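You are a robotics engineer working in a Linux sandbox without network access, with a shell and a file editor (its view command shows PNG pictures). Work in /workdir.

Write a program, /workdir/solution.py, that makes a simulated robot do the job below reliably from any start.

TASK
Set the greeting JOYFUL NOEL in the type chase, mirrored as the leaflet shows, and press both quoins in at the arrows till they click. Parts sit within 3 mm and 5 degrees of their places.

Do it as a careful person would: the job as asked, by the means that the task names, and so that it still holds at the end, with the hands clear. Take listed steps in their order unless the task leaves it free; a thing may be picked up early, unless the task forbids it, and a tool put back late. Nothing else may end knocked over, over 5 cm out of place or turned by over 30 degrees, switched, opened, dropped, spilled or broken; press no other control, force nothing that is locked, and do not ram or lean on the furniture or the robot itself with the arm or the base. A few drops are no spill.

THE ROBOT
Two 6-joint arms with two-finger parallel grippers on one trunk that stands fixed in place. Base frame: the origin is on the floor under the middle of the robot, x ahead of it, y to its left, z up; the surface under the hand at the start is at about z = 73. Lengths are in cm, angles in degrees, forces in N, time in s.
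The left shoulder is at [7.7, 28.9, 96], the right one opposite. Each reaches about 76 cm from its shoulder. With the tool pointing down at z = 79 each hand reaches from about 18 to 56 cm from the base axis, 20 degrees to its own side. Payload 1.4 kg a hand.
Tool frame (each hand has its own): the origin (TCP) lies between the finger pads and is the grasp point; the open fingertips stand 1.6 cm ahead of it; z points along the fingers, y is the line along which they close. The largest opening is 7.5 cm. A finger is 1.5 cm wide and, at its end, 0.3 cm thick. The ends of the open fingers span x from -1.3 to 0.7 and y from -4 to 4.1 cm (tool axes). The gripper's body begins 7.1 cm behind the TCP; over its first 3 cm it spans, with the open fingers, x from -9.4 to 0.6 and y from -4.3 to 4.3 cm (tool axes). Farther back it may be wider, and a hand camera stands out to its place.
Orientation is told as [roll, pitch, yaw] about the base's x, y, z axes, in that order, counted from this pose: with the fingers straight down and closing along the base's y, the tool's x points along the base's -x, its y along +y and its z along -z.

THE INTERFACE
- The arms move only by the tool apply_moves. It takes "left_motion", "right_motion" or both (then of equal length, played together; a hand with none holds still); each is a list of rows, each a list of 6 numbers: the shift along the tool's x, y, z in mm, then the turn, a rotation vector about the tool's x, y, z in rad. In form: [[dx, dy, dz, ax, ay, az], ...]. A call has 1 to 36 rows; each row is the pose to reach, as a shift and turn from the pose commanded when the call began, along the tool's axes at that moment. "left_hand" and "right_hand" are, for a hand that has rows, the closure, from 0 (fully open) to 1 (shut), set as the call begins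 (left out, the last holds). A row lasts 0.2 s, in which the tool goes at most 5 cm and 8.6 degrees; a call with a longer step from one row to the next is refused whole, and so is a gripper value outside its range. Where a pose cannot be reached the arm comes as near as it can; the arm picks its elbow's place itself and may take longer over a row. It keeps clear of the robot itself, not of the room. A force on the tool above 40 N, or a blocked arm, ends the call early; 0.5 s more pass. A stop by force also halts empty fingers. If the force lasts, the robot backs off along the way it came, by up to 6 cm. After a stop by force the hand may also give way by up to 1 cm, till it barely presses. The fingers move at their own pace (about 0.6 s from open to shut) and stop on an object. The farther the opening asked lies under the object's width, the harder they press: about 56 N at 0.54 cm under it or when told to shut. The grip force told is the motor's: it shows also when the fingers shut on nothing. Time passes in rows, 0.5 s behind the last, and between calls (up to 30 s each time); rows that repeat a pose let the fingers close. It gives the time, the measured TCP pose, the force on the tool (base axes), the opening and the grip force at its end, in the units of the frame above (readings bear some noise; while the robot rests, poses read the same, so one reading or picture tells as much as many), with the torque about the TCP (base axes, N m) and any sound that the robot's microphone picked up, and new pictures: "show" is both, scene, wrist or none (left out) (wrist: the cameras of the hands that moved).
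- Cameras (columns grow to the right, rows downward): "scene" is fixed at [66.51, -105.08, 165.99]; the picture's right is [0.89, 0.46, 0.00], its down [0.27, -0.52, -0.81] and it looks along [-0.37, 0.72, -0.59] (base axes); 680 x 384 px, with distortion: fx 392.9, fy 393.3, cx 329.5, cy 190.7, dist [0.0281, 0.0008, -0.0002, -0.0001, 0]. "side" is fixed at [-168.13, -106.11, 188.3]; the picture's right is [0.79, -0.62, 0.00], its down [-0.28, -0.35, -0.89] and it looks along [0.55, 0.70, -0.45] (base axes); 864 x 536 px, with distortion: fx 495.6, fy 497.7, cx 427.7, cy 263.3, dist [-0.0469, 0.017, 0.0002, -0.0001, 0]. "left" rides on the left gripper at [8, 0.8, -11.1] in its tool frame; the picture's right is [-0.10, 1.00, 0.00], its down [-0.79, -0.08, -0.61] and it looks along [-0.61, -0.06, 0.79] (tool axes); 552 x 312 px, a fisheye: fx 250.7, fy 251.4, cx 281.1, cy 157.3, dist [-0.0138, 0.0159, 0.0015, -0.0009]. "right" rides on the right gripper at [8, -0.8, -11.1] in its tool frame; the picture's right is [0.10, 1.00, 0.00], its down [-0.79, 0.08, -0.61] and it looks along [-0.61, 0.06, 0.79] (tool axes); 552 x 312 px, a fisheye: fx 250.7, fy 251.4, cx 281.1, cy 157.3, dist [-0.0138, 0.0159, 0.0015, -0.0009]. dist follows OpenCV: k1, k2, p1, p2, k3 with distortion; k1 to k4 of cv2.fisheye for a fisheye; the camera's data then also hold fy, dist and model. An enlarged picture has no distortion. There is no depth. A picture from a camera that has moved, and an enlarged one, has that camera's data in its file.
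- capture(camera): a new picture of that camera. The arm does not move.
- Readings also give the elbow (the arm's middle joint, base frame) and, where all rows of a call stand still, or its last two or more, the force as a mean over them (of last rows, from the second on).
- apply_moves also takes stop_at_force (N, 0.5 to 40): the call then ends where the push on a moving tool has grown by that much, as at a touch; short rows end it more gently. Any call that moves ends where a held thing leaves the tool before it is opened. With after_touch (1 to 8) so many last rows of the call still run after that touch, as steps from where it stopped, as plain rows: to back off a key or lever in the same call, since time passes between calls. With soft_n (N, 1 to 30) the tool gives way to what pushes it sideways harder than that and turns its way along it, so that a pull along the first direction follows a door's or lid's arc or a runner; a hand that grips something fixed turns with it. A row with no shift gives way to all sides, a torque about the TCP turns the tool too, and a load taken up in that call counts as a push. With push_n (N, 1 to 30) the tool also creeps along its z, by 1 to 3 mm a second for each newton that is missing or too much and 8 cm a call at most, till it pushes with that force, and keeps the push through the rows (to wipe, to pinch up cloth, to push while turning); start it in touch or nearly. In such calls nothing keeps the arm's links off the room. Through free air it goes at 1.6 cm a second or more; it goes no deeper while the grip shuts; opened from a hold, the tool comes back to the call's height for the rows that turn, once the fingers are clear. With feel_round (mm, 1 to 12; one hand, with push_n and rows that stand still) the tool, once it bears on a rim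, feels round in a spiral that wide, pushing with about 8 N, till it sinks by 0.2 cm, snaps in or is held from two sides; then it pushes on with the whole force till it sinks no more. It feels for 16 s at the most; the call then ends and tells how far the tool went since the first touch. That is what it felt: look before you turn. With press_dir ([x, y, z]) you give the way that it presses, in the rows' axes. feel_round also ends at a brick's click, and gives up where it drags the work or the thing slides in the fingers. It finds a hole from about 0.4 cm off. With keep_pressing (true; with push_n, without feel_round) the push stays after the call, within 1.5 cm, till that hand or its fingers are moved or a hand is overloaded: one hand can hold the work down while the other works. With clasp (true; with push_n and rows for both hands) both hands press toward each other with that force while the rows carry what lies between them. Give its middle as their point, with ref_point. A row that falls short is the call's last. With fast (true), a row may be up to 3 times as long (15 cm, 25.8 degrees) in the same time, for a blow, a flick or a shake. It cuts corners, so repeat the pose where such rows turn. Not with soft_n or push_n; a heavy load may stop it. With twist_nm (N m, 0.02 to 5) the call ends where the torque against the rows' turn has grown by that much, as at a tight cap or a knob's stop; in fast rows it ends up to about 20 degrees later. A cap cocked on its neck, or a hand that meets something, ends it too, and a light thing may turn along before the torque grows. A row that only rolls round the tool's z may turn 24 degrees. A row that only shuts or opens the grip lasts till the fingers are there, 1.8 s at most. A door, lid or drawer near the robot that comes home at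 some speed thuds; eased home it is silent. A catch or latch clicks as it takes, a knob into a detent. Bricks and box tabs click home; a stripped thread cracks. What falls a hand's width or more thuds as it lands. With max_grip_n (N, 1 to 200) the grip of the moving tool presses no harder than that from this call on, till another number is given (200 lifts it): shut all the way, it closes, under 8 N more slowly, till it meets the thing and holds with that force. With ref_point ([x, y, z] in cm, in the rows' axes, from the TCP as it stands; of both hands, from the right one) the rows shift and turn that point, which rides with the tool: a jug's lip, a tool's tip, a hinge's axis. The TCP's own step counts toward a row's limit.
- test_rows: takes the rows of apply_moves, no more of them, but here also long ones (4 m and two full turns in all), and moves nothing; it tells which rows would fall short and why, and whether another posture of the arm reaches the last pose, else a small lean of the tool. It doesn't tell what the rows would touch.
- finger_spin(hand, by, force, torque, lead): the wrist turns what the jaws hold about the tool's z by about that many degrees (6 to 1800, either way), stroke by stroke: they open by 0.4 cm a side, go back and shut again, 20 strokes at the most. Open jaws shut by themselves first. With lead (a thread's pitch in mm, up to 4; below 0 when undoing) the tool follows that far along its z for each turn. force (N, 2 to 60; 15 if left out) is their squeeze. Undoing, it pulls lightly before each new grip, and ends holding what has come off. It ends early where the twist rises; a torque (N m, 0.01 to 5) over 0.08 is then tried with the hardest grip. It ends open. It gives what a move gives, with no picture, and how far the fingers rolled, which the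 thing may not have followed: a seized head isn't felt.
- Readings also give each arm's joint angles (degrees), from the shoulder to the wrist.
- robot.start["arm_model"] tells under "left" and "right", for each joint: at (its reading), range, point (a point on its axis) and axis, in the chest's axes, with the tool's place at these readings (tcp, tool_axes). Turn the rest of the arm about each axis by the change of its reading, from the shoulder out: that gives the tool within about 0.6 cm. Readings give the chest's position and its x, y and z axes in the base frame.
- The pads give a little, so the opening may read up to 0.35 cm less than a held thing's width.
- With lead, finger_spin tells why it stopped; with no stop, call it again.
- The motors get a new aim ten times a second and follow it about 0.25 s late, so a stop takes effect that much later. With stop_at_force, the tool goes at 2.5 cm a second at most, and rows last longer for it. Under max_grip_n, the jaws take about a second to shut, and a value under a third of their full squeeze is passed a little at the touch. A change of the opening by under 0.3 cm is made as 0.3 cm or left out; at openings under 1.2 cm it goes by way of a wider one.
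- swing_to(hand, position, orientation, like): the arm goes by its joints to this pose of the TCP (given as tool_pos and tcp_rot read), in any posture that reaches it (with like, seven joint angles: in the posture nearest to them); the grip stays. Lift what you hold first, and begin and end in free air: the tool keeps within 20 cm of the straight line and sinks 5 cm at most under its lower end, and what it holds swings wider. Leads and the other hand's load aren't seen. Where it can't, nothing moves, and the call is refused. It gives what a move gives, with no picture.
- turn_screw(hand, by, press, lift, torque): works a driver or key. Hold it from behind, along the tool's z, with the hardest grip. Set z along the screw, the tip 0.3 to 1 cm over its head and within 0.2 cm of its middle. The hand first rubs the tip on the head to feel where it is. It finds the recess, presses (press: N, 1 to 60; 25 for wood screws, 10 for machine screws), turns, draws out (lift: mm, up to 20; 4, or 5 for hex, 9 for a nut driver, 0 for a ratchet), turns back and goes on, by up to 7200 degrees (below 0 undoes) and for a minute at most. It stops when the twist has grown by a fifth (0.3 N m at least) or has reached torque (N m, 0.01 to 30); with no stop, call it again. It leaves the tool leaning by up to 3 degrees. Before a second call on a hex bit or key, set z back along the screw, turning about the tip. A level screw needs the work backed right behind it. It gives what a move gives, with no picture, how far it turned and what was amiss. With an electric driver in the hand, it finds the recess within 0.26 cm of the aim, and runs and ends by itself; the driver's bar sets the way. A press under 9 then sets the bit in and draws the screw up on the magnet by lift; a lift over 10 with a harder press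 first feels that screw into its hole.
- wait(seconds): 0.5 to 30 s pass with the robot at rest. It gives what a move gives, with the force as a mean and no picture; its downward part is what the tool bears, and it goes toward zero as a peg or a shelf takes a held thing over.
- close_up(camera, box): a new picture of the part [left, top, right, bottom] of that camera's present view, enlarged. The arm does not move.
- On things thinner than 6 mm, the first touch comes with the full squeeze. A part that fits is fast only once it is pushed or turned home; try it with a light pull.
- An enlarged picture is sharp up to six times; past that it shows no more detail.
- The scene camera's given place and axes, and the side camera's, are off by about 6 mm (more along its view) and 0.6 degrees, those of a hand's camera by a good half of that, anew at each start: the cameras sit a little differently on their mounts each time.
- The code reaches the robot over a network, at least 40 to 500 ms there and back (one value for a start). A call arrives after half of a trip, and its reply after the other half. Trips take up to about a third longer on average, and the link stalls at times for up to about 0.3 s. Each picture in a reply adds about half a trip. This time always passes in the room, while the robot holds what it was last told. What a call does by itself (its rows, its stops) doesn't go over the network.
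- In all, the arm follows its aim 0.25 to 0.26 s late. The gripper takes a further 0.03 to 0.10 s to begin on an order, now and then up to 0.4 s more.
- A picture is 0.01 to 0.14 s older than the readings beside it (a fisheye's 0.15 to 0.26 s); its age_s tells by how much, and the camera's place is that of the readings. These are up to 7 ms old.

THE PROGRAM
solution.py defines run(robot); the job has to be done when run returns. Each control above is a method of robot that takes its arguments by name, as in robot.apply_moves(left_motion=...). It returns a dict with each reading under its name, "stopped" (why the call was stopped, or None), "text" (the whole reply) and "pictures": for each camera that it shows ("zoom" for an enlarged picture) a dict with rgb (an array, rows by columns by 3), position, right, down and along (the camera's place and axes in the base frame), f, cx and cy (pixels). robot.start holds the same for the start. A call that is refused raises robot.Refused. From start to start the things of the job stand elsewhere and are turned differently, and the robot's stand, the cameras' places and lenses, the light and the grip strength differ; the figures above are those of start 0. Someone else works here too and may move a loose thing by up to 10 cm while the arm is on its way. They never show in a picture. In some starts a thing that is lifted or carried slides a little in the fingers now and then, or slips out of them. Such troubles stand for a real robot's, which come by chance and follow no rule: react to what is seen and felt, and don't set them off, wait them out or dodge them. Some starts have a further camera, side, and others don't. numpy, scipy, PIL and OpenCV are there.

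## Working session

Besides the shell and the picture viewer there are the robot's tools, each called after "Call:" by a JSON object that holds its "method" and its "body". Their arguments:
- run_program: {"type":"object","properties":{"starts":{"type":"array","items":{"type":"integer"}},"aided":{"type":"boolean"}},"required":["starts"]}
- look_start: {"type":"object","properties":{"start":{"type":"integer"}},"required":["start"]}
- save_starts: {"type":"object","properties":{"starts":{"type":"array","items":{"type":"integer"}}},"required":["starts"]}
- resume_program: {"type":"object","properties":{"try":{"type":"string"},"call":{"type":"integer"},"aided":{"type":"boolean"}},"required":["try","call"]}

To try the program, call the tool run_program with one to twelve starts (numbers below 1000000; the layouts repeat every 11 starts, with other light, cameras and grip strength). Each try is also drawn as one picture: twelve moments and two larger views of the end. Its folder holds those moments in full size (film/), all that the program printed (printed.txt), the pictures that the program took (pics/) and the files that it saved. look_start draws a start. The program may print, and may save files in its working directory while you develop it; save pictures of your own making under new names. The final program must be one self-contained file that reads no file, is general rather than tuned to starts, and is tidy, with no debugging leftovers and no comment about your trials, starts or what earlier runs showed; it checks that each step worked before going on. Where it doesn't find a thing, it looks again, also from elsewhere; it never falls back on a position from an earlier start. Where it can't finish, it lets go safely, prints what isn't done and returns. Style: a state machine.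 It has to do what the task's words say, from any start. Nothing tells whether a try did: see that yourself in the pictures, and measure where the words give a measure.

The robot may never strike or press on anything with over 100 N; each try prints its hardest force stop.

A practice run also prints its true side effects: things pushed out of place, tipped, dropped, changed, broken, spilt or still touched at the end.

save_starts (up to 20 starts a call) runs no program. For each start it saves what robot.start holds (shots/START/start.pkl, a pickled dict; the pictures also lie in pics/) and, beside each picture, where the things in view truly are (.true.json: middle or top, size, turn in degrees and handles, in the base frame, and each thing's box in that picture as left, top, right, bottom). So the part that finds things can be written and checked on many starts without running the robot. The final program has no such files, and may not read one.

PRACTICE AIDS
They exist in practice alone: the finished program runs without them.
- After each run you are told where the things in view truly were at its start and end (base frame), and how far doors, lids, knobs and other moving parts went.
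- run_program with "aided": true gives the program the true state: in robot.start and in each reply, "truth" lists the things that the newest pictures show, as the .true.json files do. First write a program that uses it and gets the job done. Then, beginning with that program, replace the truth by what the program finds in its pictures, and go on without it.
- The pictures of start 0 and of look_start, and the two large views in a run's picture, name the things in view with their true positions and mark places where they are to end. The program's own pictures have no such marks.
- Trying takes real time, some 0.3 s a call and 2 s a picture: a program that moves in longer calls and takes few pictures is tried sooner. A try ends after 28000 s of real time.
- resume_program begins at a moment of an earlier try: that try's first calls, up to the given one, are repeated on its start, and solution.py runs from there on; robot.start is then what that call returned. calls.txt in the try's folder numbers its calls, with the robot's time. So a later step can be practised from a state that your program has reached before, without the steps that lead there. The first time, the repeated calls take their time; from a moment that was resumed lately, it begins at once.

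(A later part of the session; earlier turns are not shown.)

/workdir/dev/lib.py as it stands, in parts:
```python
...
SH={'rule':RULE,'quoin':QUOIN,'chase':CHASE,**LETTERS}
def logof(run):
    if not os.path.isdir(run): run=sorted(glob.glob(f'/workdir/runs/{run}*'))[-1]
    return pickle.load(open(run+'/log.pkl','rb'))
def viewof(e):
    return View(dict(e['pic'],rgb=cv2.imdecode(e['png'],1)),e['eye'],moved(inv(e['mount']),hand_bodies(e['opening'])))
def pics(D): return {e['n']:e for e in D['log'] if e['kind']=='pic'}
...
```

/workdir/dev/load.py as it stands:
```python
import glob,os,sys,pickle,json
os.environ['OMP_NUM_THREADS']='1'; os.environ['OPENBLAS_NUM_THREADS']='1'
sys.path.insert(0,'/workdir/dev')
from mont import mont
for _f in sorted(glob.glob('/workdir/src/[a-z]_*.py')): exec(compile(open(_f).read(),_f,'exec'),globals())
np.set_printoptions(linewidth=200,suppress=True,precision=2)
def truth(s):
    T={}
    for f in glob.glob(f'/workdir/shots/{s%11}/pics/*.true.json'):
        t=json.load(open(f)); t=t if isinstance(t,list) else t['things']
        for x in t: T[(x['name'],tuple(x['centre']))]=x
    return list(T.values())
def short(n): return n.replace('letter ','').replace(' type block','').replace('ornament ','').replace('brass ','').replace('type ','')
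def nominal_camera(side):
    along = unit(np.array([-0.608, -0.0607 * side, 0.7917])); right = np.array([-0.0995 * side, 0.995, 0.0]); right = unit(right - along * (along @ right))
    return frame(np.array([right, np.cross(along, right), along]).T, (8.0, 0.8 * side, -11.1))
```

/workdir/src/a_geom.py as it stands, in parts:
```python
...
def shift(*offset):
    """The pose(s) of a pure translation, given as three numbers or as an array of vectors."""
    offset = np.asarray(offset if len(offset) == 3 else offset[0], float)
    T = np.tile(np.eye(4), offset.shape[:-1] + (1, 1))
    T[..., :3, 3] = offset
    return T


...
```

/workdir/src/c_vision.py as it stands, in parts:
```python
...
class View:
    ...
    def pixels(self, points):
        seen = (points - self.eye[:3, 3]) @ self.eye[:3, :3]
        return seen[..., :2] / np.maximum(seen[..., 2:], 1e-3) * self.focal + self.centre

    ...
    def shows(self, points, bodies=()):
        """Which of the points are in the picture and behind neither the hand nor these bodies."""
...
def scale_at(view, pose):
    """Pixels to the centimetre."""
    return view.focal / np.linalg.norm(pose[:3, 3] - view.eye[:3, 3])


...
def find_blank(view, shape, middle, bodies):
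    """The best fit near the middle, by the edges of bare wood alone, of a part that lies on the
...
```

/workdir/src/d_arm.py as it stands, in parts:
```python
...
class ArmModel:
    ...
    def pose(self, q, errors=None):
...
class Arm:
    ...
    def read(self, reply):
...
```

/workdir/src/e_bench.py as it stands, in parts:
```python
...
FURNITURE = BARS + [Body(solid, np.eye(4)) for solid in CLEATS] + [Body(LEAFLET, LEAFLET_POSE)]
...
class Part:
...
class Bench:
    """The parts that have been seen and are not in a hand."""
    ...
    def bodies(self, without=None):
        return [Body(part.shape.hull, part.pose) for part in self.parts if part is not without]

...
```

```bash
cd /workdir; for s in 330004 352008; do echo == $s; tail -32 runs/041_start$s/trace.txt | cut -c1-170; done; grep -c "let go" runs/041_*/trace.txt
```

```text
== 330004
RECOVER t326 #40 
DROPPED t328 #40 
LOST t328 #40 F(9.42,-10.21,8.41|-127 t5) 0.69
SEARCH t328 #40 ['F']
TAKE t333 #41 F(9.35,-13.89,1.07|-112 t0) right 1.7 (8.7,-13.6,0.9 y-22 p35 r0) open 4.8
   track #42 F s0.67 v1.00 [-1.37 -3.85  0.74 -0.13  0.38 -0.36]
   grip 0.00 -> 2.51 53.0
CARRY t349 #42 
   *** let go F(5.38,-2.34,4.50|-96 t0)
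   grip 0.00 -> 0.00 40.4
   interrupted: test
RECOVER t353 #42 
DROPPED t355 #42 
CHECK t355 #42 
   learn #43 r s0.95 v0.50 [-0.5  -0.01  0.79 -0.04  0.18  0.1 ] -> [-0.42 -0.03  0.58 -0.02  0.15  0.08]
   track #43 F s0.00 v0.67 [-0.46  8.29 -0.64  7.27  0.39  1.67]
   track #43 F s0.00 v0.82 [ 0.52 -6.8   1.53  1.6   1.11  2.97]
   learn #44 r s0.87 v0.52 [ 0.11 -0.36 -0.92  0.07 -0.16 -0.2 ] -> [ 0.13 -0.29 -0.61  0.1  -0.17 -0.14]
   track #44 F s0.00 v0.88 [ 0.06  0.33  0.05  1.24 -0.97 -0.68]
   track #44 F s0.00 v0.83 [ 1.3  -5.51 -5.15  9.11  0.49  2.2 ]
   learn #45 r s0.90 v0.55 [-1.16 -0.4   0.86  0.15  0.14  0.18] -> [-0.92 -0.29  0.73  0.17  0.12  0.18]
   track #45 F s0.03 v0.58 [-0.75  8.22 -6.19  1.03  2.08  0.98]
   track #45 F s0.00 v0.94 [ 0.76 -5.52  8.66  3.74 -0.13  0.39]
REJECT t365 #45 
INSPECT t365 #45 F(3.66,1.35,1.55|-90 t0) 0.82
LOST t371 #46 F(3.66,1.35,1.55|-90 t0) 0.04
SEARCH t371 #46 ['F']
INSPECT t452 #54 F(16.09,6.36,4.58|-179 t91) 0.30
TAKE t466 #55 F(17.18,7.06,4.76|-178 t83) left 7.8 (16.8,7.0,5.3 y2 p57 r-17) open 7.2 SKEW
   track #56 F s0.53 v1.00 [ 1.24 -0.61 -5.98 -0.3   3.6   8.6 ]
FINISH t481 #56 
END real 430 s, 56 pictures, 117 moves
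== 352008
TAKE t1350 #125 star(-21.55,11.94,0.10|165 t0) left 1.3 (-21.5,12.1,-0.2 y-105 p15 r0) open 4.8
   track #126 star s0.85 v1.00 [ 2.45 -2.08  1.6  -0.25  0.56  0.13]
   grip 0.00 -> 2.50 58.8
CARRY t1376 #126 
   *** let go star(-5.77,-2.72,7.06|-108 t4)
   grip 0.00 -> 0.00 45.2
   interrupted: test
RECOVER t1386 #126 
DROPPED t1387 #126 
CHECK t1387 #126 
   learn #127 l s0.74 v0.35 [-1.   -0.33  0.96 -0.02  0.35 -0.01] -> [-0.95 -0.25  0.92 -0.02  0.34 -0.02]
   track #127 star s0.04 v0.89 [ 3.13  6.56  7.81 -6.01 -5.67 -4.62]
   track #127 star s0.00 v0.57 [ 0.45  5.88 -0.74 -4.13  0.35 -1.26]
   learn #128 l s0.65 v0.50 [-0.04 -0.9   0.63  0.07 -0.3  -0.25] -> [-0.04 -0.7   0.64  0.05 -0.3  -0.23]
   track #128 star s0.09 v0.86 [-0.02  6.89  4.43  2.5   6.44 -2.17]
   track #128 star s0.01 v0.93 [-0.03  5.56  6.12 -1.1   2.04  1.36]
   learn #129 l s0.77 v0.27 [-0.06  1.92  0.65 -0.33  0.57 -0.06] -> [-0.18  1.81  0.68 -0.35  0.59 -0.07]
   track #129 star s0.01 v0.58 [ 3.51  3.1   1.36 -3.79 -2.21  0.7 ]
   track #129 star s0.00 v0.55 [ 0.04 -0.37 -0.95  2.67  1.59 -0.28]
REJECT t1400 #129 
INSPECT t1400 #129 star(-3.66,-4.25,1.55|-90 t0) 0.95
   learn #130 l s0.56 v0.34 [ 0.    1.19  3.77  0.58  0.63 -0.37] -> [ 0.09  1.26  3.35  0.62  0.6  -0.33]
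LOST t1406 #130 star(-3.66,-4.25,1.55|-90 t0) 0.04
SEARCH t1406 #130 []
INSPECT t1406 #130 star(-1.25,-34.95,1.05|53 t105) 0.21
LOST t1420 #131 star(-1.25,-34.95,1.05|53 t105) 0.04
SEARCH t1420 #131 ['star']
INSPECT t1726 #167 star(15.92,-12.41,3.90|-175 t92) 0.30
TAKE t1740 #168 star(16.26,-12.89,4.56|-178 t101) right 4.5 (16.4,-12.9,4.8 y2 p54 r3) open 6.0
   track #169 star s0.50 v1.00 [ 16.97  -1.54 -11.7   -1.46  -7.19   0.67]
FINISH t1747 #169 
END real 1688 s, 169 pictures, 462 moves
runs/041_start275007/trace.txt:5
runs/041_start308001/trace.txt:4
runs/041_start319002/trace.txt:8
runs/041_start330004/trace.txt:3
runs/041_start341006/trace.txt:10
runs/041_start352008/trace.txt:6
```

```bash
cd /workdir; cat dev/v2.py; cat dev/fb2.py; python dev/v2.py 041_start330004:43,46,47,49
```

```text
exec(open('/workdir/dev/lib.py').read())
ims=[]
for a in sys.argv[1:]:
    r,ns=a.split(':'); P=pics(logof(r))
    for n in ns.split(','):
        im=cv2.imdecode(P[int(n)]['png'],1); im=cv2.resize(np.clip(im*(110/im.mean()),0,255).astype(np.uint8),(340,int(340*im.shape[0]/im.shape[1])),interpolation=cv2.INTER_AREA); cv2.putText(im,r[9:]+' #'+n,(3,14),0,.5,(0,255,255),1); ims.append(im)
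save(ims,4)
# fb2.py RUN:first:x,y[:shape] ... : multi-view blank search on logged pictures
exec(open('/workdir/dev/lib.py').read())
def describe(pose):
    a=pose[:3,Y]; return '(%.1f,%.1f,%.1f yaw%.0f slope%.0f face %s)'%(*pose[:3,3],np.degrees(np.arctan2(a[1],a[0]))%180,np.degrees(np.arcsin(a[2]))*np.sign(a[1]),pose[:3,Z].round(1))
_fv=fit_views; SC=[]
def fit_views(*a):
    f=_fv(*a); SC.append(f); return f
for a in sys.argv[1:]:
    r,n0,xy,*s=a.split(':'); name=s[0] if s else 'rule'; P=pics(logof(r)); mid=np.array([*eval(xy),0.]); V=[viewof(P[int(n0)+k]) for k in range(5)]
    b=Bench(); b.parts=[Part(SH[p[0]],p[1],p[2]) for p in P[int(n0)+4]['parts']]; n=len(b.parts); t=time.time(); SC.clear()
    b.seek_blank(V,SH[name],mid); SC.sort(key=lambda f:-f.score)
    print(a,'%.0fs'%(time.time()-t),[describe(p.pose) for p in b.parts[n:]],' '.join('%.2f'%f.score for f in SC[:8]),flush=True)
```

View /workdir/dev/m.png

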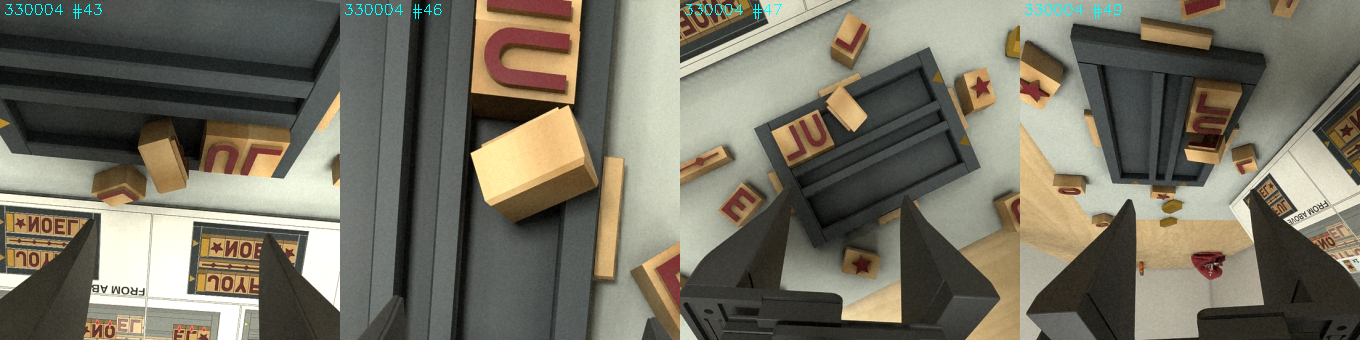

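```bash
cd /workdir; grep -n -v "^   learn\|^     " runs/041_start275007/trace.txt | tail -42 | cut -c1-150; python dev/v2.py 041_start352008:127,130,132,133
```

```text
196:ACCEPT t1009 #100 
197:TAKE t1009 #100 O(10.94,-3.28,1.05|-119 t2) left 1.8 (10.3,-2.9,0.9 y-29 p36 r2) open 4.8
198:   track #101 O s0.82 v1.00 [ 0.61  1.71  0.63 -0.2  -0.03  0.02]
199:   grip 0.00 -> 2.51 59.0
200:CARRY t1026 #101 
201:   held #102 O s5.3 [-0.4  -0.02 -0.82 -0.04 -0.31 -0.4 ]
203:INSERT t1034 #103 O(3.66,-3.88,1.55|-90 t0) (2.8,-3.9,1.2 y-0 p35 r0) cost 0.2
204:   way 5 (2.4,-3.9,3.2 y-0 p24 r0)
205:   settle 2 [-1.04  0.44 -0.95  0.15  0.2   0.04] droop [ 0.01  0.2  -0.6   0.28  0.02  0.01]
206:   slide [-2.11 -0.14  4.52  0.48  0.49  0.16] part z 1.49
207:   grip 3.10 -> 3.10 0.0
208:NUDGE t1046 #103 
209:CHECK t1055 #103 
211:   track #104 O s0.96 v0.77 [ 0.04 -0.03  0.24 -0.26  0.   -0.26]
212:   CHECK O [ 0.   -0.03  0.27 -0.26  0.  ] lean 0.3
213:ACCEPT t1058 #104 
214:TAKE t1058 #104 J(-10.60,33.51,0.76|39 t16) left 2.2 (-10.4,33.7,0.9 y39 p33 r-11) open 6.0
215:   track #105 J s0.67 v1.00 [ 8.29  0.02 -0.68  1.45 -2.41  1.07]
216:   grip 0.00 -> 3.72 59.0
217:CARRY t1075 #105 
218:   *** let go J(4.03,-4.58,6.10|-85 t2)
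219:   grip 0.00 -> 0.00 40.2
220:   interrupted: test
221:RECOVER t1084 #105 
222:DROPPED t1086 #105 
223:CHECK t1086 #105 
225:   track #106 J s0.00 v0.80 [ 3.41  8.71  2.7  -0.43  7.87 -0.1 ]
226:   track #106 J s0.00 v0.65 [-2.22  8.42 -5.08  3.42 -2.87  0.24]
228:   track #107 J s0.00 v0.79 [-0.04  0.82  1.06  2.01 -1.02  0.02]
229:   track #107 J s0.00 v0.75 [-0.02  0.04 -1.13  1.62 -0.93  0.18]
231:   track #108 J s0.00 v0.78 [ 0.03  0.32 -0.31  4.73  0.11 -0.55]
232:   track #108 J s0.00 v0.56 [ 1.26  6.72 -8.14 -0.55  2.89  0.43]
233:REJECT t1101 #108 
234:INSPECT t1101 #108 J(3.66,-6.42,1.55|-90 t0) 0.69
236:LOST t1109 #109 J(3.66,-6.42,1.55|-90 t0) 0.04
237:SEARCH t1109 #109 ['J']
238:INSPECT t1202 #117 J(16.13,-7.63,3.74|168 t92) 0.30
239:LOST t1224 #118 J(16.13,-7.63,3.74|168 t92) 0.13
240:SEARCH t1224 #118 ['J']
241:INSPECT t1272 #123 J(17.02,-8.82,3.86|-1 t90) 0.30
242:FINISH t1286 #124 
243:END real 1127 s, 124 pictures, 304 moves
```

View /workdir/dev/m.png

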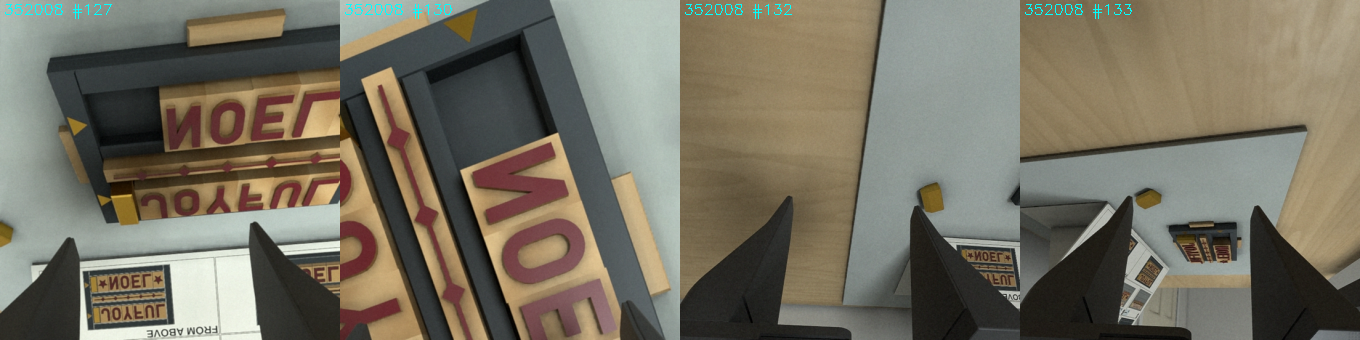

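```bash
cd /workdir; grep -n -B3 -A6 "INTERRUPTED" runs/0{28,34,37}_*/trace.txt | grep -E "INTERRUPTED|LOST|DROPPED" | cut -c1-260 | head -30; sed -n 1,329p src/c_vision.py | grep -n "^def \|^class \|^[A-Z_]* =" 
```

```text
runs/028_start2203/trace.txt:162:   INTERRUPTED stopped in row 6 (right hand): the arm was blocked (hand on something outside); the commanded pose is now the measured one open 0.0 (4.9,-7.2,3.7 y-0 p37 r1) [29. 63. 58. 27. 17. 27.] right joints allow a turn ab
runs/034_start20021/trace.txt:146:   INTERRUPTED stopped in row 7 (right hand): the force on the tool passed its limit at 54 N (the readings are from after the stop); the commanded pose is now the measured one open 0.0 (3.9,-9.8,2.0 y-1 p24 r-3) [21. 64. 53. 4
runs/034_start40043/trace.txt:146:   INTERRUPTED stopped in row 9 (right hand): the arm was blocked (hand on something outside); the commanded pose is now the measured one open 0.0 (4.0,-7.6,3.9 y-0 p36 r0) [29. 61. 59. 29. 17. 27.] right joints allow a turn a
runs/034_start40043/trace.txt:155:   INTERRUPTED stopped in row 9 (right hand): the arm was blocked (hand on something outside); the commanded pose is now the measured one open 0.0 (4.0,-8.2,3.8 y0 p30 r-0) [28. 67. 45. 42. 14. 26.] right joints allow a turn a
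runs/034_start40043/trace.txt:165:   INTERRUPTED stopped in row 9 (left hand): the arm was blocked (hand on something outside); the commanded pose is now the measured one open 0.0 (4.3,-8.5,4.0 y0 p41 r-1) [-40.  67.  48.  26. -25. -35.] left joints allow a tu
runs/034_start40043/trace.txt:202:   INTERRUPTED stopped in row 9 (right hand): the arm was blocked (hand on something outside); the commanded pose is now the measured one open 0.0 (4.3,-7.0,2.4 y1 p46 r3) [30. 57. 77.  5. 19. 26.] right joints allow a turn ab
runs/034_start50054/trace.txt:147:   INTERRUPTED stopped in row 8 (right hand): the force on the tool passed its limit at 48 N (the readings are from after the stop); the commanded pose is now the measured one open 0.0 (3.5,-9.6,2.0 y-1 p23 r-3) [22. 59. 63. 3
runs/034_start70076/trace.txt:184:   INTERRUPTED stopped in row 7 (right hand): the force on the tool passed its limit at 40 N (the readings are from after the stop); the commanded pose is now the measured one open 0.0 (4.1,-8.1,3.4 y-0 p31 r-0) [28. 63. 54. 3
runs/037_start121000/trace.txt:121:   INTERRUPTED stopped in row 4 (right hand): the held thing left the tool; the commanded pose is now the measured one open 0.0 (2.5,-18.8,5.0 y34 p43 r22) [ -7.  49.  84.  20. -42. -25.] right joints allow a turn about the t
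runs/037_start121000/trace.txt-124-DROPPED t497 #55 
runs/037_start121000/trace.txt-125-LOST t497 #55 quoin(2.85,-18.66,7.92|-146 t83) 1.11
runs/037_start121000/trace.txt:240:   INTERRUPTED stopped in row 6 (left hand): the held thing left the tool; the commanded pose is now the measured one open 0.0 (10.7,8.9,5.1 y-58 p50 r-0) [-19.  72.  43.  23.  29.  23.] left joints allow a turn about the too
runs/037_start121000/trace.txt-243-DROPPED t896 #86 
runs/037_start121000/trace.txt-244-LOST t896 #86 O(10.90,8.58,7.60|-148 t0) 0.88
runs/037_start220009/trace.txt:144:   INTERRUPTED stopped in row 5 (right hand): the held thing left the tool; the commanded pose is now the measured one open 0.0 (-21.3,-4.1,5.2 y45 p30 r0) [ 40.  18. 129.   6.  -1.  -3.] right joints allow a turn about the t
runs/037_start220009/trace.txt-147-DROPPED t595 #60 
runs/037_start220009/trace.txt-148-LOST t595 #60 quoin(-21.28,-3.92,7.69|-45 t0) 0.89
runs/037_start220009/trace.txt:155:   INTERRUPTED stopped in row 7 (right hand): the held thing left the tool; the commanded pose is now the measured one open 0.0 (-0.3,-5.8,5.6 y9 p29 r0) [26. 51. 72. 31. 10. 16.] right joints allow a turn about the tool's z 
runs/037_start220009/trace.txt-158-DROPPED t625 #63 
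runs/037_start220009/trace.txt-159-LOST t625 #63 quoin(-0.18,-5.79,7.93|99 t1) 1.02
runs/037_start220009/trace.txt:182:   INTERRUPTED stopped in row 4 (right hand): the held thing left the tool; the commanded pose is now the measured one open 0.0 (-21.6,-19.8,5.0 y-60 p30 r-0) [ 27.  17. 129.  35.  32.  88.] right joints allow a turn about th
runs/037_start220009/trace.txt-185-DROPPED t717 #73 
runs/037_start220009/trace.txt-186-LOST t717 #73 quoin(-21.63,-19.87,7.44|30 t0) 0.89
runs/037_start231010/trace.txt:136:   INTERRUPTED stopped in row 5 (left hand): the held thing left the tool; the commanded pose is now the measured one open 0.0 (-22.2,25.6,5.5 y57 p-28 r-11) [  1.  28. 124.  34.  30. -50.] left joints allow a turn about the 
runs/037_start231010/trace.txt-139-DROPPED t541 #61 
runs/037_start231010/trace.txt-140-LOST t541 #61 quoin(-22.29,25.73,8.49|57 t83) 0.93
6:HELD_DOUBT = (0.1, 0.02, 0.1, 0.005, 0.05, 0.005)
13:def hand_bodies(opening):
19:def moved(T, bodies):
23:class View:
61:def sample(channel, pixels):
68:def edge_marks(view, shape, pose, bodies, spacing=5):
91:def find_edges(view, marks, radius, dark):
112:def edge_jacobian(view, pose, marks):
122:def fit_pose(view, shape, guess, radii, bodies=(), doubt=(2, 2, 2, 0.4, 0.4, 0.4), dark=False):
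149:def faces(view, pose):
154:def exposure(view, shape, pose, bodies):
161:def colour_match(view, shape, pose, bodies):
186:def scale_at(view, pose):
191:def search_radii(view, pose, reach):
196:def fit_part(view, shape, guess, bodies=(), reach=0.4, doubt=LOOSE_DOUBT):
202:def track(view, shape, guess, bodies=(), doubt=LOOSE_DOUBT):
213:def held_evidence(view, shape, pose):
236:def fit_held(view, shape, seat):
255:def over_chase(points):
259:def ground_height(points):
264:def lowest_point(shape, poses):
268:def attitudes(rests, yaw_step=10):
277:FACE_DOWN = turn(Y, np.pi)
278:BLOCK_ATTITUDES = attitudes([UPRIGHT, *ON_SIDES, *ON_ENDS])
279:QUOIN_ATTITUDES = attitudes([UPRIGHT, ON_SIDES[0], ON_ENDS[0], FACE_DOWN])
282:def seated(view, shape, poses, anchor, pixel):
290:def distinct_best(poses, scores, count):
300:def lean_of(pose):
305:def shortlist(poses, scores, count):
312:def ink_scores(view, shape, poses, every):
318:def letter_guesses(view, blob):
```

```bash
cd /workdir; sed -n 1,275p src/c_vision.py; cat dev/lib.py
```

```text
# -------------------------------------------------------------------------------------- vision

INK_LEVEL, BRASS_LEVEL, WOOD_LEVEL, GOOD_FIT = 0.17, 0.42, 0.27, 0.45
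LEVEL_DOUBT, LOOSE_DOUBT = (2, 2, 0.1, 0.01, 0.01, 0.3), (2, 2, 0.3, 0.2, 0.2, 0.3)
HELD_DOUBT = (0.1, 0.02, 0.1, 0.005, 0.05, 0.005)
Body = namedtuple("Body", "solid pose")
Marks = namedtuple("Marks", "points pixels normals inked outline in_view")
Fit = namedtuple("Fit", "shape pose score information in_view")
Patch = namedtuple("Patch", "point pixels area whole")


def hand_bodies(opening):
    """The gripper's solids in the TCP's frame."""
    return [Body(PALM, np.eye(4))] + [Body(solid, shift(0, side * opening / 2, 0))
                                      for side in (1, -1) for solid in FINGER_SOLIDS[side]]


def moved(T, bodies):
    return [Body(body.solid, T @ body.pose) for body in bodies]


class View:
    """An enlarged picture of a hand camera, with the camera's pose and the hand in its frame."""

    def __init__(self, picture, eye, hand):
        self.eye, self.hand = eye, hand
        self.focal, self.centre = picture["f"], np.array([picture["cx"], picture["cy"]])
        self.colour = cv2.GaussianBlur(picture["rgb"].astype(np.float32), (0, 0), 1.0)
        self.size = np.array(self.colour.shape[1::-1])
        red, green, blue = cv2.split(self.colour)
        self.grey = (red + green + blue) / 3
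        self.ink = (red - 2 * green + blue) / (self.grey + 10)
        self.brass = np.log((green + 4) ** 2 / ((blue + 4) * (red + 4)))

    def pixels(self, points):
        seen = (points - self.eye[:3, 3]) @ self.eye[:3, :3]
        return seen[..., :2] / np.maximum(seen[..., 2:], 1e-3) * self.focal + self.centre

    def point_at(self, pixels, height):
        """Where the rays through the pixels come down to that height."""
        flat = (np.asarray(pixels, float) - self.centre) / self.focal
        ray = flat @ self.eye[:3, :2].T + self.eye[:3, 2]
        reach = (height - self.eye[Z, 3]) / np.minimum(ray[..., Z], -0.05)
        return self.eye[:3, 3] + ray * np.expand_dims(reach, -1)

    def inside(self, pixels, border=4):
        return ((pixels > border) & (pixels < self.size - 1 - border)).all(-1)

    def shows(self, points, bodies=()):
        """Which of the points are in the picture and behind neither the hand nor these bodies."""
        shown = self.inside(self.pixels(points))
        for grow, group in ((0.15, moved(self.eye, self.hand)), (-0.02, bodies)):
            for solid, pose in group:
                local = inv(pose)
                shown[shown] = ~solid.hides(carry(local, self.eye[:3, 3]),
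                                            carry(local, points[shown]), grow)
        return shown


def sample(channel, pixels):
    where = np.asarray(pixels, np.float32)
    values = cv2.remap(channel, where.reshape(-1, where.shape[-2], 2), None, cv2.INTER_LINEAR,
                       borderMode=cv2.BORDER_REPLICATE)
    return values.reshape(where.shape[:-1] + channel.shape[2:])


def edge_marks(view, shape, pose, bodies, spacing=5):
    """Evenly spaced points on the shape's edges that should show, with their outward normals."""
    a, b, face, other_face = np.moveaxis(shape.edges, 1, 0)
    to_eye = carry(inv(pose), view.eye[:3, 3]) - (a + b) / 2
    front, other_front = (to_eye * face).sum(1) > 0, (to_eye * other_face).sum(1) > 0
    length = np.linalg.norm(np.cross(b - a, to_eye), axis=1) / (to_eye ** 2).sum(1) * view.focal
    count = np.where(np.where(shape.inked, front, front | other_front),
                     np.minimum(length / spacing + 0.6, 200), 0).astype(int)
    edge = np.repeat(np.arange(len(count)), count)
    along = (np.arange(len(edge)) - np.repeat(np.cumsum(count) - count, count) + 0.5) / count[edge]
    points = a[edge] + (b - a)[edge] * along[:, None]
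    own = [Body(solid, pose) for solid in shape.solids] if len(shape.solids) > 1 else []
    shown = view.shows(carry(pose, points), own + list(bodies))
    edge, points = edge[shown], points[shown]
    pixels = view.pixels(carry(pose, points))
    tangent = unit(view.pixels(carry(pose, points + 0.01 * unit(b - a)[edge])) - pixels)
    normals = tangent[:, ::-1] * (-1, 1)
    outward = view.pixels(carry(pose, points + 0.01 * unit(face + other_face)[edge])) - pixels
    normals *= np.where((normals * outward).sum(1) < 0, -1, 1)[:, None]
    return Marks(points, pixels, normals, shape.inked[edge], (front != other_front)[edge],
                 shown.sum() / max(len(shown), 1))


def find_edges(view, marks, radius, dark):
    """The offsets and contrasts of the three clearest edges across each mark."""
    steps = np.arange(-radius - 1, radius + 2.0)
    across = marks.pixels[:, None] + marks.normals[:, None] * steps[:, None]
    tangent = (marks.normals[:, ::-1] * (1, -1))[:, None]
    profile = sum(sample(view.colour, across + k * tangent) for k in (-1.5, 0, 1.5)) / 3
    change = (profile[:, 2:] - profile[:, :-2]) / 2
    slope = np.linalg.norm(change, axis=2)
    slope[marks.inked] = np.maximum(change[marks.inked] @ (-1, 2, -1), 0)
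    if dark:
        slope[change.sum(2) < 0] = 0
    peaks = np.zeros_like(slope)
    middle = slope[:, 1:-1]
    peaks[:, 1:-1] = middle * ((middle >= slope[:, :-2]) & (middle > slope[:, 2:]))
    best = np.clip(np.argsort(-peaks, axis=1)[:, :3], 1, slope.shape[1] - 2)
    before, peak, after = (np.take_along_axis(slope, best + k, 1) for k in (-1, 0, 1))
    fraction = np.clip((before - after) / (2 * (before - 2 * peak + after) - 1e-9), -0.5, 0.5)
    contrast = np.take_along_axis(peaks / (profile[:, 1:-1].mean(2) + 20), best, 1)
    return steps[1:-1][best] + fraction, contrast


def edge_jacobian(view, pose, marks):
    """How far each mark moves along its normal for a step of the shape in its own frame."""
    T = inv(view.eye) @ pose
    seen = carry(T, marks.points)
    depth = seen[:, 2:]
    inward = -(marks.normals * seen[:, :2] / depth).sum(1)
    gradient = (np.c_[marks.normals, inward] * view.focal / depth) @ T[:3, :3]
    return np.c_[gradient, np.cross(marks.points, gradient)]


def fit_pose(view, shape, guess, radii, bodies=(), doubt=(2, 2, 2, 0.4, 0.4, 0.4), dark=False):
    """Draws a shape onto the picture's edges, looking less far from it at each pass. The doubt
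    is how far the guess may be off, along and about the work frame's axes."""
    axes = adjoint(frame(guess[:3, :3]))
    prior, pose = axes.T @ stiffness_of(doubt) @ axes, guess
    for radius in radii:
        marks = edge_marks(view, shape, pose, bodies)
        if len(marks.points) < 12:
            return Fit(shape, pose, 0.0, np.zeros((6, 6)), 0.0)
        offsets, contrast = find_edges(view, marks, radius, dark)
        clear = np.minimum(contrast, 0.3 if dark else 0.06) * (contrast > 0.01)
        for k in range(4):
            gone = ((view.pixels(carry(pose, marks.points)) - marks.pixels) * marks.normals).sum(1)
            misses = offsets - gone[:, None]
            nearness = 1 / (1 + (misses / max(radius / 1.5 / (1 + k), 0.8)) ** 2)
            pick = (np.arange(len(misses)), (clear * nearness ** (0.25 if dark else 1)).argmax(1))
            weight = np.minimum(clear[pick] / 0.04, 1) * nearness[pick] ** 2
            weight *= np.where(marks.outline, 1, 0.5)
            J = edge_jacobian(view, pose, marks)
            information = J.T @ (J * weight[:, None])
            pull = J.T @ (weight * misses[pick]) - prior @ to_step(inv(guess) @ pose)
            pose = pose @ from_step(np.linalg.solve(information + prior, pull))
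    matched = (np.abs(misses[pick]) < 1) & (clear[pick] > 0)
    score = np.prod([matched[kind].mean() for kind in (marks.inked, ~marks.inked) if kind.any()])
    return Fit(shape, pose, score, information, marks.in_view)


def faces(view, pose):
    """Whether a part's printing face is turned to the camera."""
    return (unit(view.eye[:3, 3] - pose[..., :3, 3]) * pose[..., :3, Z]).sum(-1) > 0.27


def exposure(view, shape, pose, bodies):
    """The share of a part's ink, or of its brass, that should show."""
    if shape.printed and not faces(view, pose):
        return 0.0
    return view.shows(carry(pose, shape.ink_spots if shape.printed else shape.corners), bodies).mean()


def colour_match(view, shape, pose, bodies):
    """How well ink or brass lies where the shape has it and only there, from 0 to 1. Where
    neither is to be seen, it is how well the outline parts two colours."""
    if shape is not QUOIN and not (shape.printed and faces(view, pose)):
        marks = edge_marks(view, shape, pose, bodies)
        if marks.outline.sum() < 8:
            return 0.0
        within, without = [sample(view.colour, (marks.pixels + k * marks.normals)[marks.outline]) + 10
                           for k in (-3, 3)]
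        return (np.linalg.norm(np.log(within / without), axis=1) > 0.12).mean()
    if shape.printed:
        channel, level = view.ink, INK_LEVEL
        spots = [carry(pose, s) for s in (shape.ink_spots, shape.bare_spots)]
        within, without = [view.pixels(s[view.shows(s, bodies)]) for s in spots]
    else:
        channel, level = view.brass, BRASS_LEVEL
        marks = edge_marks(view, shape, pose, bodies)
        within, without = [(marks.pixels + k * marks.normals)[marks.outline] for k in (-3, 3)]
    if min(len(within), len(without)) < 8:
        return 0.0
    within, without = sample(channel, within), sample(channel, without)
    level = np.clip((np.median(within) + np.median(without)) / 2, 0.3 * level, level)
    return max((within > level).mean() - (without > level).mean(), 0)


def scale_at(view, pose):
    """Pixels to the centimetre."""
    return view.focal / np.linalg.norm(pose[:3, 3] - view.eye[:3, 3])


def search_radii(view, pose, reach):
    radius = reach * scale_at(view, pose)
    return np.geomspace(max(radius, 4), 3, 3 if radius < 8 else 5).round().astype(int)


def fit_part(view, shape, guess, bodies=(), reach=0.4, doubt=LOOSE_DOUBT):
    """Fits a part that is within about that reach of the guess, and scores edges and colour."""
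    fit = fit_pose(view, shape, guess, search_radii(view, guess, reach), bodies, doubt)
    return fit._replace(score=fit.score * colour_match(view, shape, fit.pose, bodies))


def track(view, shape, guess, bodies=(), doubt=LOOSE_DOUBT):
    """Fits a part that is within about a centimetre of the guess."""
    best = fit_part(view, shape, guess, bodies, 0.3, doubt)
    for offset in grid((0, -0.6, 0.6), (0, -0.6, 0.6), (0,)):
        if best.score < 0.7:
            start = view.eye @ shift(offset) @ inv(view.eye) @ guess
            fit = fit_part(view, shape, start, bodies, 0.6, doubt)
            best = max(best, fit, key=lambda f: f.score)
    return best


def held_evidence(view, shape, pose):
    """Centimetres of edge that the picture shows where the pose has them, less those that it
    lacks and those that it shows across the part's plain faces."""
    marks, scale = edge_marks(view, shape, pose, ()), scale_at(view, pose)
    if len(marks.points) < 12:
        return -np.inf
    tolerance = max(1, 0.035 * scale)
    offsets, contrast = find_edges(view, marks._replace(inked=marks.inked & False), int(3 * tolerance), False)
    support = (np.minimum(contrast / 0.025, 1) / (1 + (offsets / tolerance) ** 4)).max(1)
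    worth = np.where(marks.inked, 0.6 * (support - 0.4), np.where(marks.outline, support - 0.5, support - 0.3))
    plain, solid = np.zeros(view.grey.shape, np.uint8), shape.solids[0]
    eye = carry(inv(pose), view.eye[:3, 3])
    for normal, offset in zip(solid.normals, solid.offsets):
        if normal @ eye > offset and not (shape.printed and normal[Z] > 0.9):
            face = carry(pose, solid.corners[np.abs(solid.corners @ normal - offset) < 1e-3])
            corners = cv2.convexHull(np.int32(view.pixels(face).round()))
            cv2.fillConvexPoly(plain, corners, 1)
            cv2.polylines(plain, [corners], True, 0, int(5 * tolerance))
    stray = np.argwhere(view.edges * plain)[:, ::-1]
    rays = np.c_[(stray - view.centre) / view.focal, np.ones(len(stray))] * view.focal / scale
    return (5 * worth.sum() - view.shows(carry(view.eye, 1.1 * rays)).sum()) / scale


def fit_held(view, shape, seat):
    """Fits the part between the fingers, where it may have slid or swung from its seat. The
    view's eye and the poses are in the TCP's frame."""
    def attempt(guess):
        fit = fit_pose(view, shape, guess, search_radii(view, guess, 0.25), (), HELD_DOUBT)
        return fit._replace(score=held_evidence(view, shape, fit.pose))

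    def belief(fit):
        length, angle = distance(seat, fit.pose)
        return fit.score - min(4 * length + 10 * angle, 5)

    smooth = cv2.GaussianBlur(15 * np.sqrt(view.colour + 20), (0, 0), 1.5)
    view.edges = cv2.Canny(np.uint8(smooth), 10, 18, L2gradient=True) > 0
    steps = grid((0, -0.5, 0.5), (0, -0.5, 0.5), np.array((0, -1, 1, -2, 2)) * 0.4 / shape.half[Y])
    best = max((attempt(shift(x, 0, z) @ turn(Y, swing) @ seat) for x, z, swing in steps), key=belief)
    ray = unit(best.pose[:3, 3] - view.eye[:3, 3])
    return max((attempt(shift(k * ray) @ best.pose) for k in (0, -0.2, 0.2, -0.45, 0.45)), key=belief)


def over_chase(points):
    return (np.abs(points[..., :2]) < CHASE_HALF).all(-1)


def ground_height(points):
    over_slab = (np.abs(points[..., :2] - SLAB.middle[:2]) < SLAB.half[:2]).all(-1)
    return np.where(over_chase(points), CHASE_FLOOR, np.where(over_slab, 0.0, TABLE_TOP))


def lowest_point(shape, poses):
    return carry(poses, shape.corners)[..., Z].min(-1)


def attitudes(rests, yaw_step=10):
    """A thing on each of these faces in every direction, level or leaning."""
    leans = [np.eye(4)] + [turn(Z, a) @ turn(X, 21 * DEG) @ turn(Z, -a)
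                           for a in np.arange(0, 360, 60) * DEG]
    yaws = turn(Z, np.arange(0, 360, yaw_step) * DEG)
    return np.concatenate([lean @ yaws @ rest for lean in leans for rest in rests])


exec(open('/workdir/dev/load.py').read())
import time

def cam(p): return frame(Rotation.from_matrix(np.array([p['right'],p['down'],p['along']]).T).as_matrix(),p['position'])
def draw(v,fits,k=1.8):
    im=np.clip(v.colour*k,0,255).astype(np.uint8)
    for f in fits:
        for u in edge_marks(v,f.shape,f.pose,(),3).pixels: im[int(round(u[1])),int(round(u[0]))]=(0,255,0)
        u=v.pixels(f.pose[:3,3]); cv2.putText(im,'%s %.2f'%(f.shape.name,f.score),(int(u[0]),int(u[1])),0,.5,(255,255,0),1)
    return im
YC={0:-7,1:-2,2:-2,3:3,4:-2,5:-7,6:3,7:8,8:8,9:-2,10:-7}
def views(run):
    D=pickle.load(open(run+'/log.pkl','rb')); M={}
    for n,a in D['arms'].items():
        m=ArmModel(a['base']); m.errors=a['errors']; M[n]=(m,a['mount'])
    return [View(e['pic'],M[e['arm']][0].pose(e['q'])@M[e['arm']][1],moved(inv(M[e['arm']][1]),hand_bodies(e['opening']))) for e in D['log'] if e['kind']=='pic' and e['pic']['f']<500],M,D
def rundir(s): return f'runs/012_start{s}' if s!=2 else 'runs/011_start2'
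def truths(s,yc=None): return [(short(t['name']).upper(),np.array(t['centre'])-[54.7,YC[s%11] if yc is None else yc,73.9],t['yaw'],t['tilt']) for t in truth(s) if 'chase' not in t['name']]
def judge(shape,pose,T):
    c=carry(pose,shape.hull.middle); t=min(T,key=lambda t:np.linalg.norm(t[1]-c)); e=c-t[1]
    tilt=np.degrees(np.arccos(np.clip(pose[2,2],-1,1))); yaw=np.degrees(np.arctan2(pose[1,0],pose[0,0]))
    if shape is RULE: yaw-=90
    per=180 if shape.two_way else 360; dy=(yaw-t[2]+per/2)%per-per/2 if t[3]<45 else 0
    return t,e,dy,tilt-t[3],shape.name.upper()==t[0] and np.linalg.norm(e)<1.5 and abs(dy)<12 and abs(tilt-t[3])<15
SH={'rule':RULE,'quoin':QUOIN,'chase':CHASE,**LETTERS}
def logof(run):
    if not os.path.isdir(run): run=sorted(glob.glob(f'/workdir/runs/{run}*'))[-1]
    return pickle.load(open(run+'/log.pkl','rb'))
def viewof(e):
    return View(dict(e['pic'],rgb=cv2.imdecode(e['png'],1)),e['eye'],moved(inv(e['mount']),hand_bodies(e['opening'])))
def pics(D): return {e['n']:e for e in D['log'] if e['kind']=='pic'}
def save(ims,cols=3,name='/workdir/dev/m.png'):
    h=max(i.shape[0] for i in ims); w=max(i.shape[1] for i in ims); cols=min(cols,len(ims)); rows=-(-len(ims)//cols); M=np.zeros((rows*h,cols*w,3),np.uint8)
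    for k,i in enumerate(ims): M[k//cols*h:k//cols*h+i.shape[0],k%cols*w:k%cols*w+i.shape[1]]=i
    if os.path.exists(name): os.remove(name)
    cv2.imwrite(name,M[...,::-1])
def scatter(sets,title,xl,yl,size=(330,230)):
    im=np.full((size[1],size[0],3),255,np.uint8); f=lambda x,y:(int((x-xl[0])/(xl[1]-xl[0])*size[0]),int((yl[1]-np.clip(y,*yl))/(yl[1]-yl[0])*(size[1]-1)))
    for y in np.linspace(*yl,5): cv2.line(im,f(xl[0],y),f(xl[1],y),(200,200,200))
    cv2.line(im,f(0,yl[0]),f(0,yl[1]),(200,200,200)); cv2.rectangle(im,(0,0),size,(0,0,0))
    for xs,ys,col in sets:
        for x,y in zip(xs,ys): cv2.circle(im,f(x,y),3,col,-1)
    cv2.putText(im,title+' x%s y%s'%(xl,yl),(3,12),0,.38,(0,0,0)); return im
```

```bash
cd /workdir; cat > dev/fb3.py <<'E'
# fb3.py : blank-search test cases (run, first picture, n pictures, middle, shape, truth in W)
exec(open('/workdir/dev/lib.py').read())
CASES=[('041_start330004',47,7,(3.66,1.35),'F',(4.4,1.1,2.5)),('041_start275007',110,7,(3.66,-6.42),'J',(3.8,-7.7,2.4)),
       ('038_start242009',68,6,(1.78,6.28),'rule',(4.5,12.6,0.6)),('038_start286000',93,6,(3.0,6.49),'rule',(7.5,12,1.7))]
def describe(pose):
    a=pose[:3,Y]; return '(%.1f,%.1f,%.1f yaw%.0f slope%.0f face %s)'%(*pose[:3,3],np.degrees(np.arctan2(a[1],a[0]))%180,np.degrees(np.arcsin(a[2]))*np.sign(a[1]),pose[:3,Z].round(1))
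def load(c):
    r,n0,n,xy,name,t=c; P=pics(logof(r)); V=[viewof(P[n0+k]) for k in range(n)]
    b=Bench(); b.parts=[Part(SH[p[0]],p[1],p[2]) for p in P[n0+n-1]['parts']]
    return V,b,np.array([*xy,0.]),SH[name],np.array(t)
E
cat > /tmp/t.py <<'E'
exec(open('/workdir/dev/fb3.py').read())
for c in CASES[:2]:
    V,b,mid,sh,t=load(c); bodies=FURNITURE+b.bodies(); print(c)
    for v in V:
        f=find_blank(v,sh.plain,mid,bodies)
        print('  ',f and (describe(f.pose),round(f.score,2)))
P=pics(logof('041_start352008'))
for n in range(132,168):
    v=viewof(P[n]); p=np.array([[-14.3,-2.6,1.2]])
    if v.shows(p)[0]: print(n,v.pixels(p).round(),round(scale_at(v,shift(p[0]))),end='; ')
E
python /tmp/t.py; python dev/v2.py 041_start275007:106,109,110,112
```

```text
('041_start330004', 47, 7, (3.66, 1.35), 'F', (4.4, 1.1, 2.5))
   ('(2.7,7.4,4.8 yaw135 slope-88 face [ 0. -1. -0.])', np.float64(0.56))
   ('(0.2,7.6,3.5 yaw46 slope88 face [ 0.9  0.3 -0. ])', np.float64(0.48))
   ('(4.1,0.0,1.8 yaw2 slope6 face [-0.   1.  -0.1])', np.float64(0.63))
   ('(4.7,1.4,2.1 yaw23 slope1 face [-0.4  0.9  0. ])', np.float64(0.65))
   ('(7.9,-2.2,2.8 yaw91 slope-3 face [-1.  -0.   0.1])', np.float64(0.67))
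   ('(2.6,5.3,3.4 yaw89 slope1 face [-0.  0. -1.])', np.float64(0.55))
   ('(2.7,7.4,4.5 yaw6 slope-87 face [ 0. -1. -0.])', np.float64(0.56))
('041_start275007', 110, 7, (3.66, -6.42), 'J', (3.8, -7.7, 2.4))
   ('(2.5,-3.0,4.1 yaw91 slope3 face [ 0.   0.1 -1. ])', np.float64(0.49))
   ('(3.6,-6.2,1.9 yaw176 slope-3 face [ 0.1  1.  -0.1])', np.float64(0.6))
   ('(3.0,0.5,4.6 yaw4 slope4 face [-0.1  1.   0. ])', np.float64(0.6))
   ('(3.7,-2.5,3.2 yaw178 slope6 face [-0.1  0.2 -1. ])', np.float64(0.54))
   ('(3.6,-3.3,4.0 yaw180 slope-3 face [ 0.  1. -0.])', np.float64(0.34))
   ('(2.5,-4.4,4.7 yaw84 slope-85 face [-0.   1.   0.1])', np.float64(0.51))
   ('(2.6,-0.5,4.2 yaw88 slope-4 face [-1.   0.  -0.1])', np.float64(0.6))
142 [[210. 463.]] 9; 148 [[497. 315.]] 7; 156 [[283. 345.]] 7; 160 [[297. 411.]] 6; 163 [[533.  88.]] 16; 164 [[400. 291.]] 10; 166 [[242. 394.]] 12; 
```

View /workdir/dev/m.png

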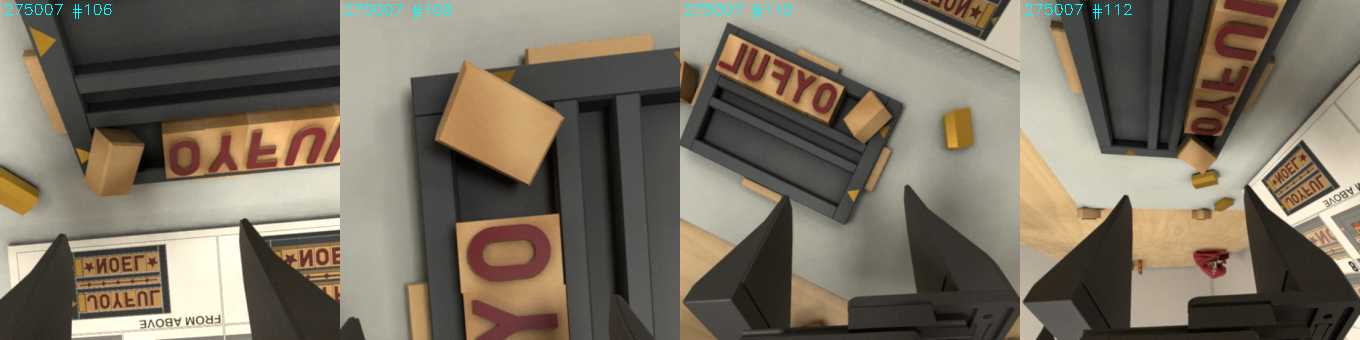

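```bash
cd /workdir; grep -n "let go\|SEARCH\|INSPECT.*0.30" runs/03[23]_*/trace.txt runs/038_start{253009,264003,275007,297005}/trace.txt runs/041_start{308001,319002,341006}/trace.txt | grep -B1 "INSPECT" | grep -v "^--" | cut -c6-120 | head -50; grep -n "CLEATS\|LEAFLET\|^SLAB\|^TABLE" src/b_shapes.py; python dev/v2.py 041_start352008:142,163,164,166
```

```text
033_start1101/trace.txt:21:SEARCH t266 #4 ['U']
033_start1101/trace.txt:22:INSPECT t291 #9 U(-26.25,-19.84,0.45|92 t176) 0.30
033_start1101/trace.txt:125:SEARCH t562 #27 ['F']
033_start1101/trace.txt:126:INSPECT t590 #32 F(-21.77,28.12,0.14|2 t178) 0.30
033_start1101/trace.txt:133:SEARCH t617 #35 ['F']
033_start1101/trace.txt:134:INSPECT t644 #40 F(-22.79,29.77,0.42|-158 t179) 0.30
038_start253009/trace.txt:322:SEARCH t1378 #129 ['O']
038_start253009/trace.txt:356:INSPECT t1490 #138 star(-3.95,14.93,1.57|-95 t176) 0.30
038_start275007/trace.txt:280:SEARCH t1231 #107 ['J']
038_start275007/trace.txt:281:INSPECT t1331 #118 J(4.02,-7.50,1.91|-138 t175) 0.30
038_start275007/trace.txt:284:SEARCH t1345 #119 ['J']
038_start275007/trace.txt:285:INSPECT t1408 #126 J(4.66,-7.51,2.14|19 t82) 0.30
038_start275007/trace.txt:288:SEARCH t1420 #127 ['J']
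038_start275007/trace.txt:289:INSPECT t1474 #133 J(4.20,-6.99,1.97|63 t169) 0.30
038_start275007/trace.txt:301:SEARCH t1528 #135 ['J']
038_start275007/trace.txt:302:INSPECT t1644 #151 J(-25.24,-6.36,0.91|129 t175) 0.30
038_start275007/trace.txt:313:SEARCH t1696 #153 ['J']
038_start275007/trace.txt:314:INSPECT t1735 #158 J(-21.58,6.45,0.43|-177 t178) 0.30
038_start297005/trace.txt:334:SEARCH t1214 #105 ['N']
038_start297005/trace.txt:335:INSPECT t1258 #110 N(-2.40,13.58,1.53|-82 t176) 0.30
041_start308001/trace.txt:317:SEARCH t1226 #103 ['star']
041_start308001/trace.txt:318:INSPECT t1260 #108 star(-9.17,-20.80,1.49|129 t91) 0.30
041_start319002/trace.txt:332:SEARCH t1072 #109 ['E']
041_start319002/trace.txt:333:INSPECT t1109 #114 E(-12.48,2.98,1.35|100 t180) 0.30
041_start341006/trace.txt:357:SEARCH t1270 #122 ['E']
041_start341006/trace.txt:358:INSPECT t1299 #127 E(-18.84,6.95,0.50|32 t179) 0.30
041_start341006/trace.txt:437:SEARCH t1548 #149 ['N']
041_start341006/trace.txt:438:INSPECT t1590 #154 N(0.05,-2.08,4.07|84 t179) 0.30
156:CLEATS = [cuboid((-8.1, -7.1), (-2.6, 2.6), (0, 0.9)), cuboid((7.1, 8.1), (-2.6, 2.6), (0, 0.9)),
158:TABLE_TOP = -0.9
159:SLAB = cuboid((-14.7, 41), (-32, 32), (TABLE_TOP, 0))
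160:TABLE = cuboid((-42, 30), (-70, 70), (-10, TABLE_TOP))
161:LEAFLET = cuboid((0, 12), (-21, 21), (-6, 32))
162:LEAFLET_POSE = shift(15.2, 0, 0) @ turn(Y, 25 * DEG)
```

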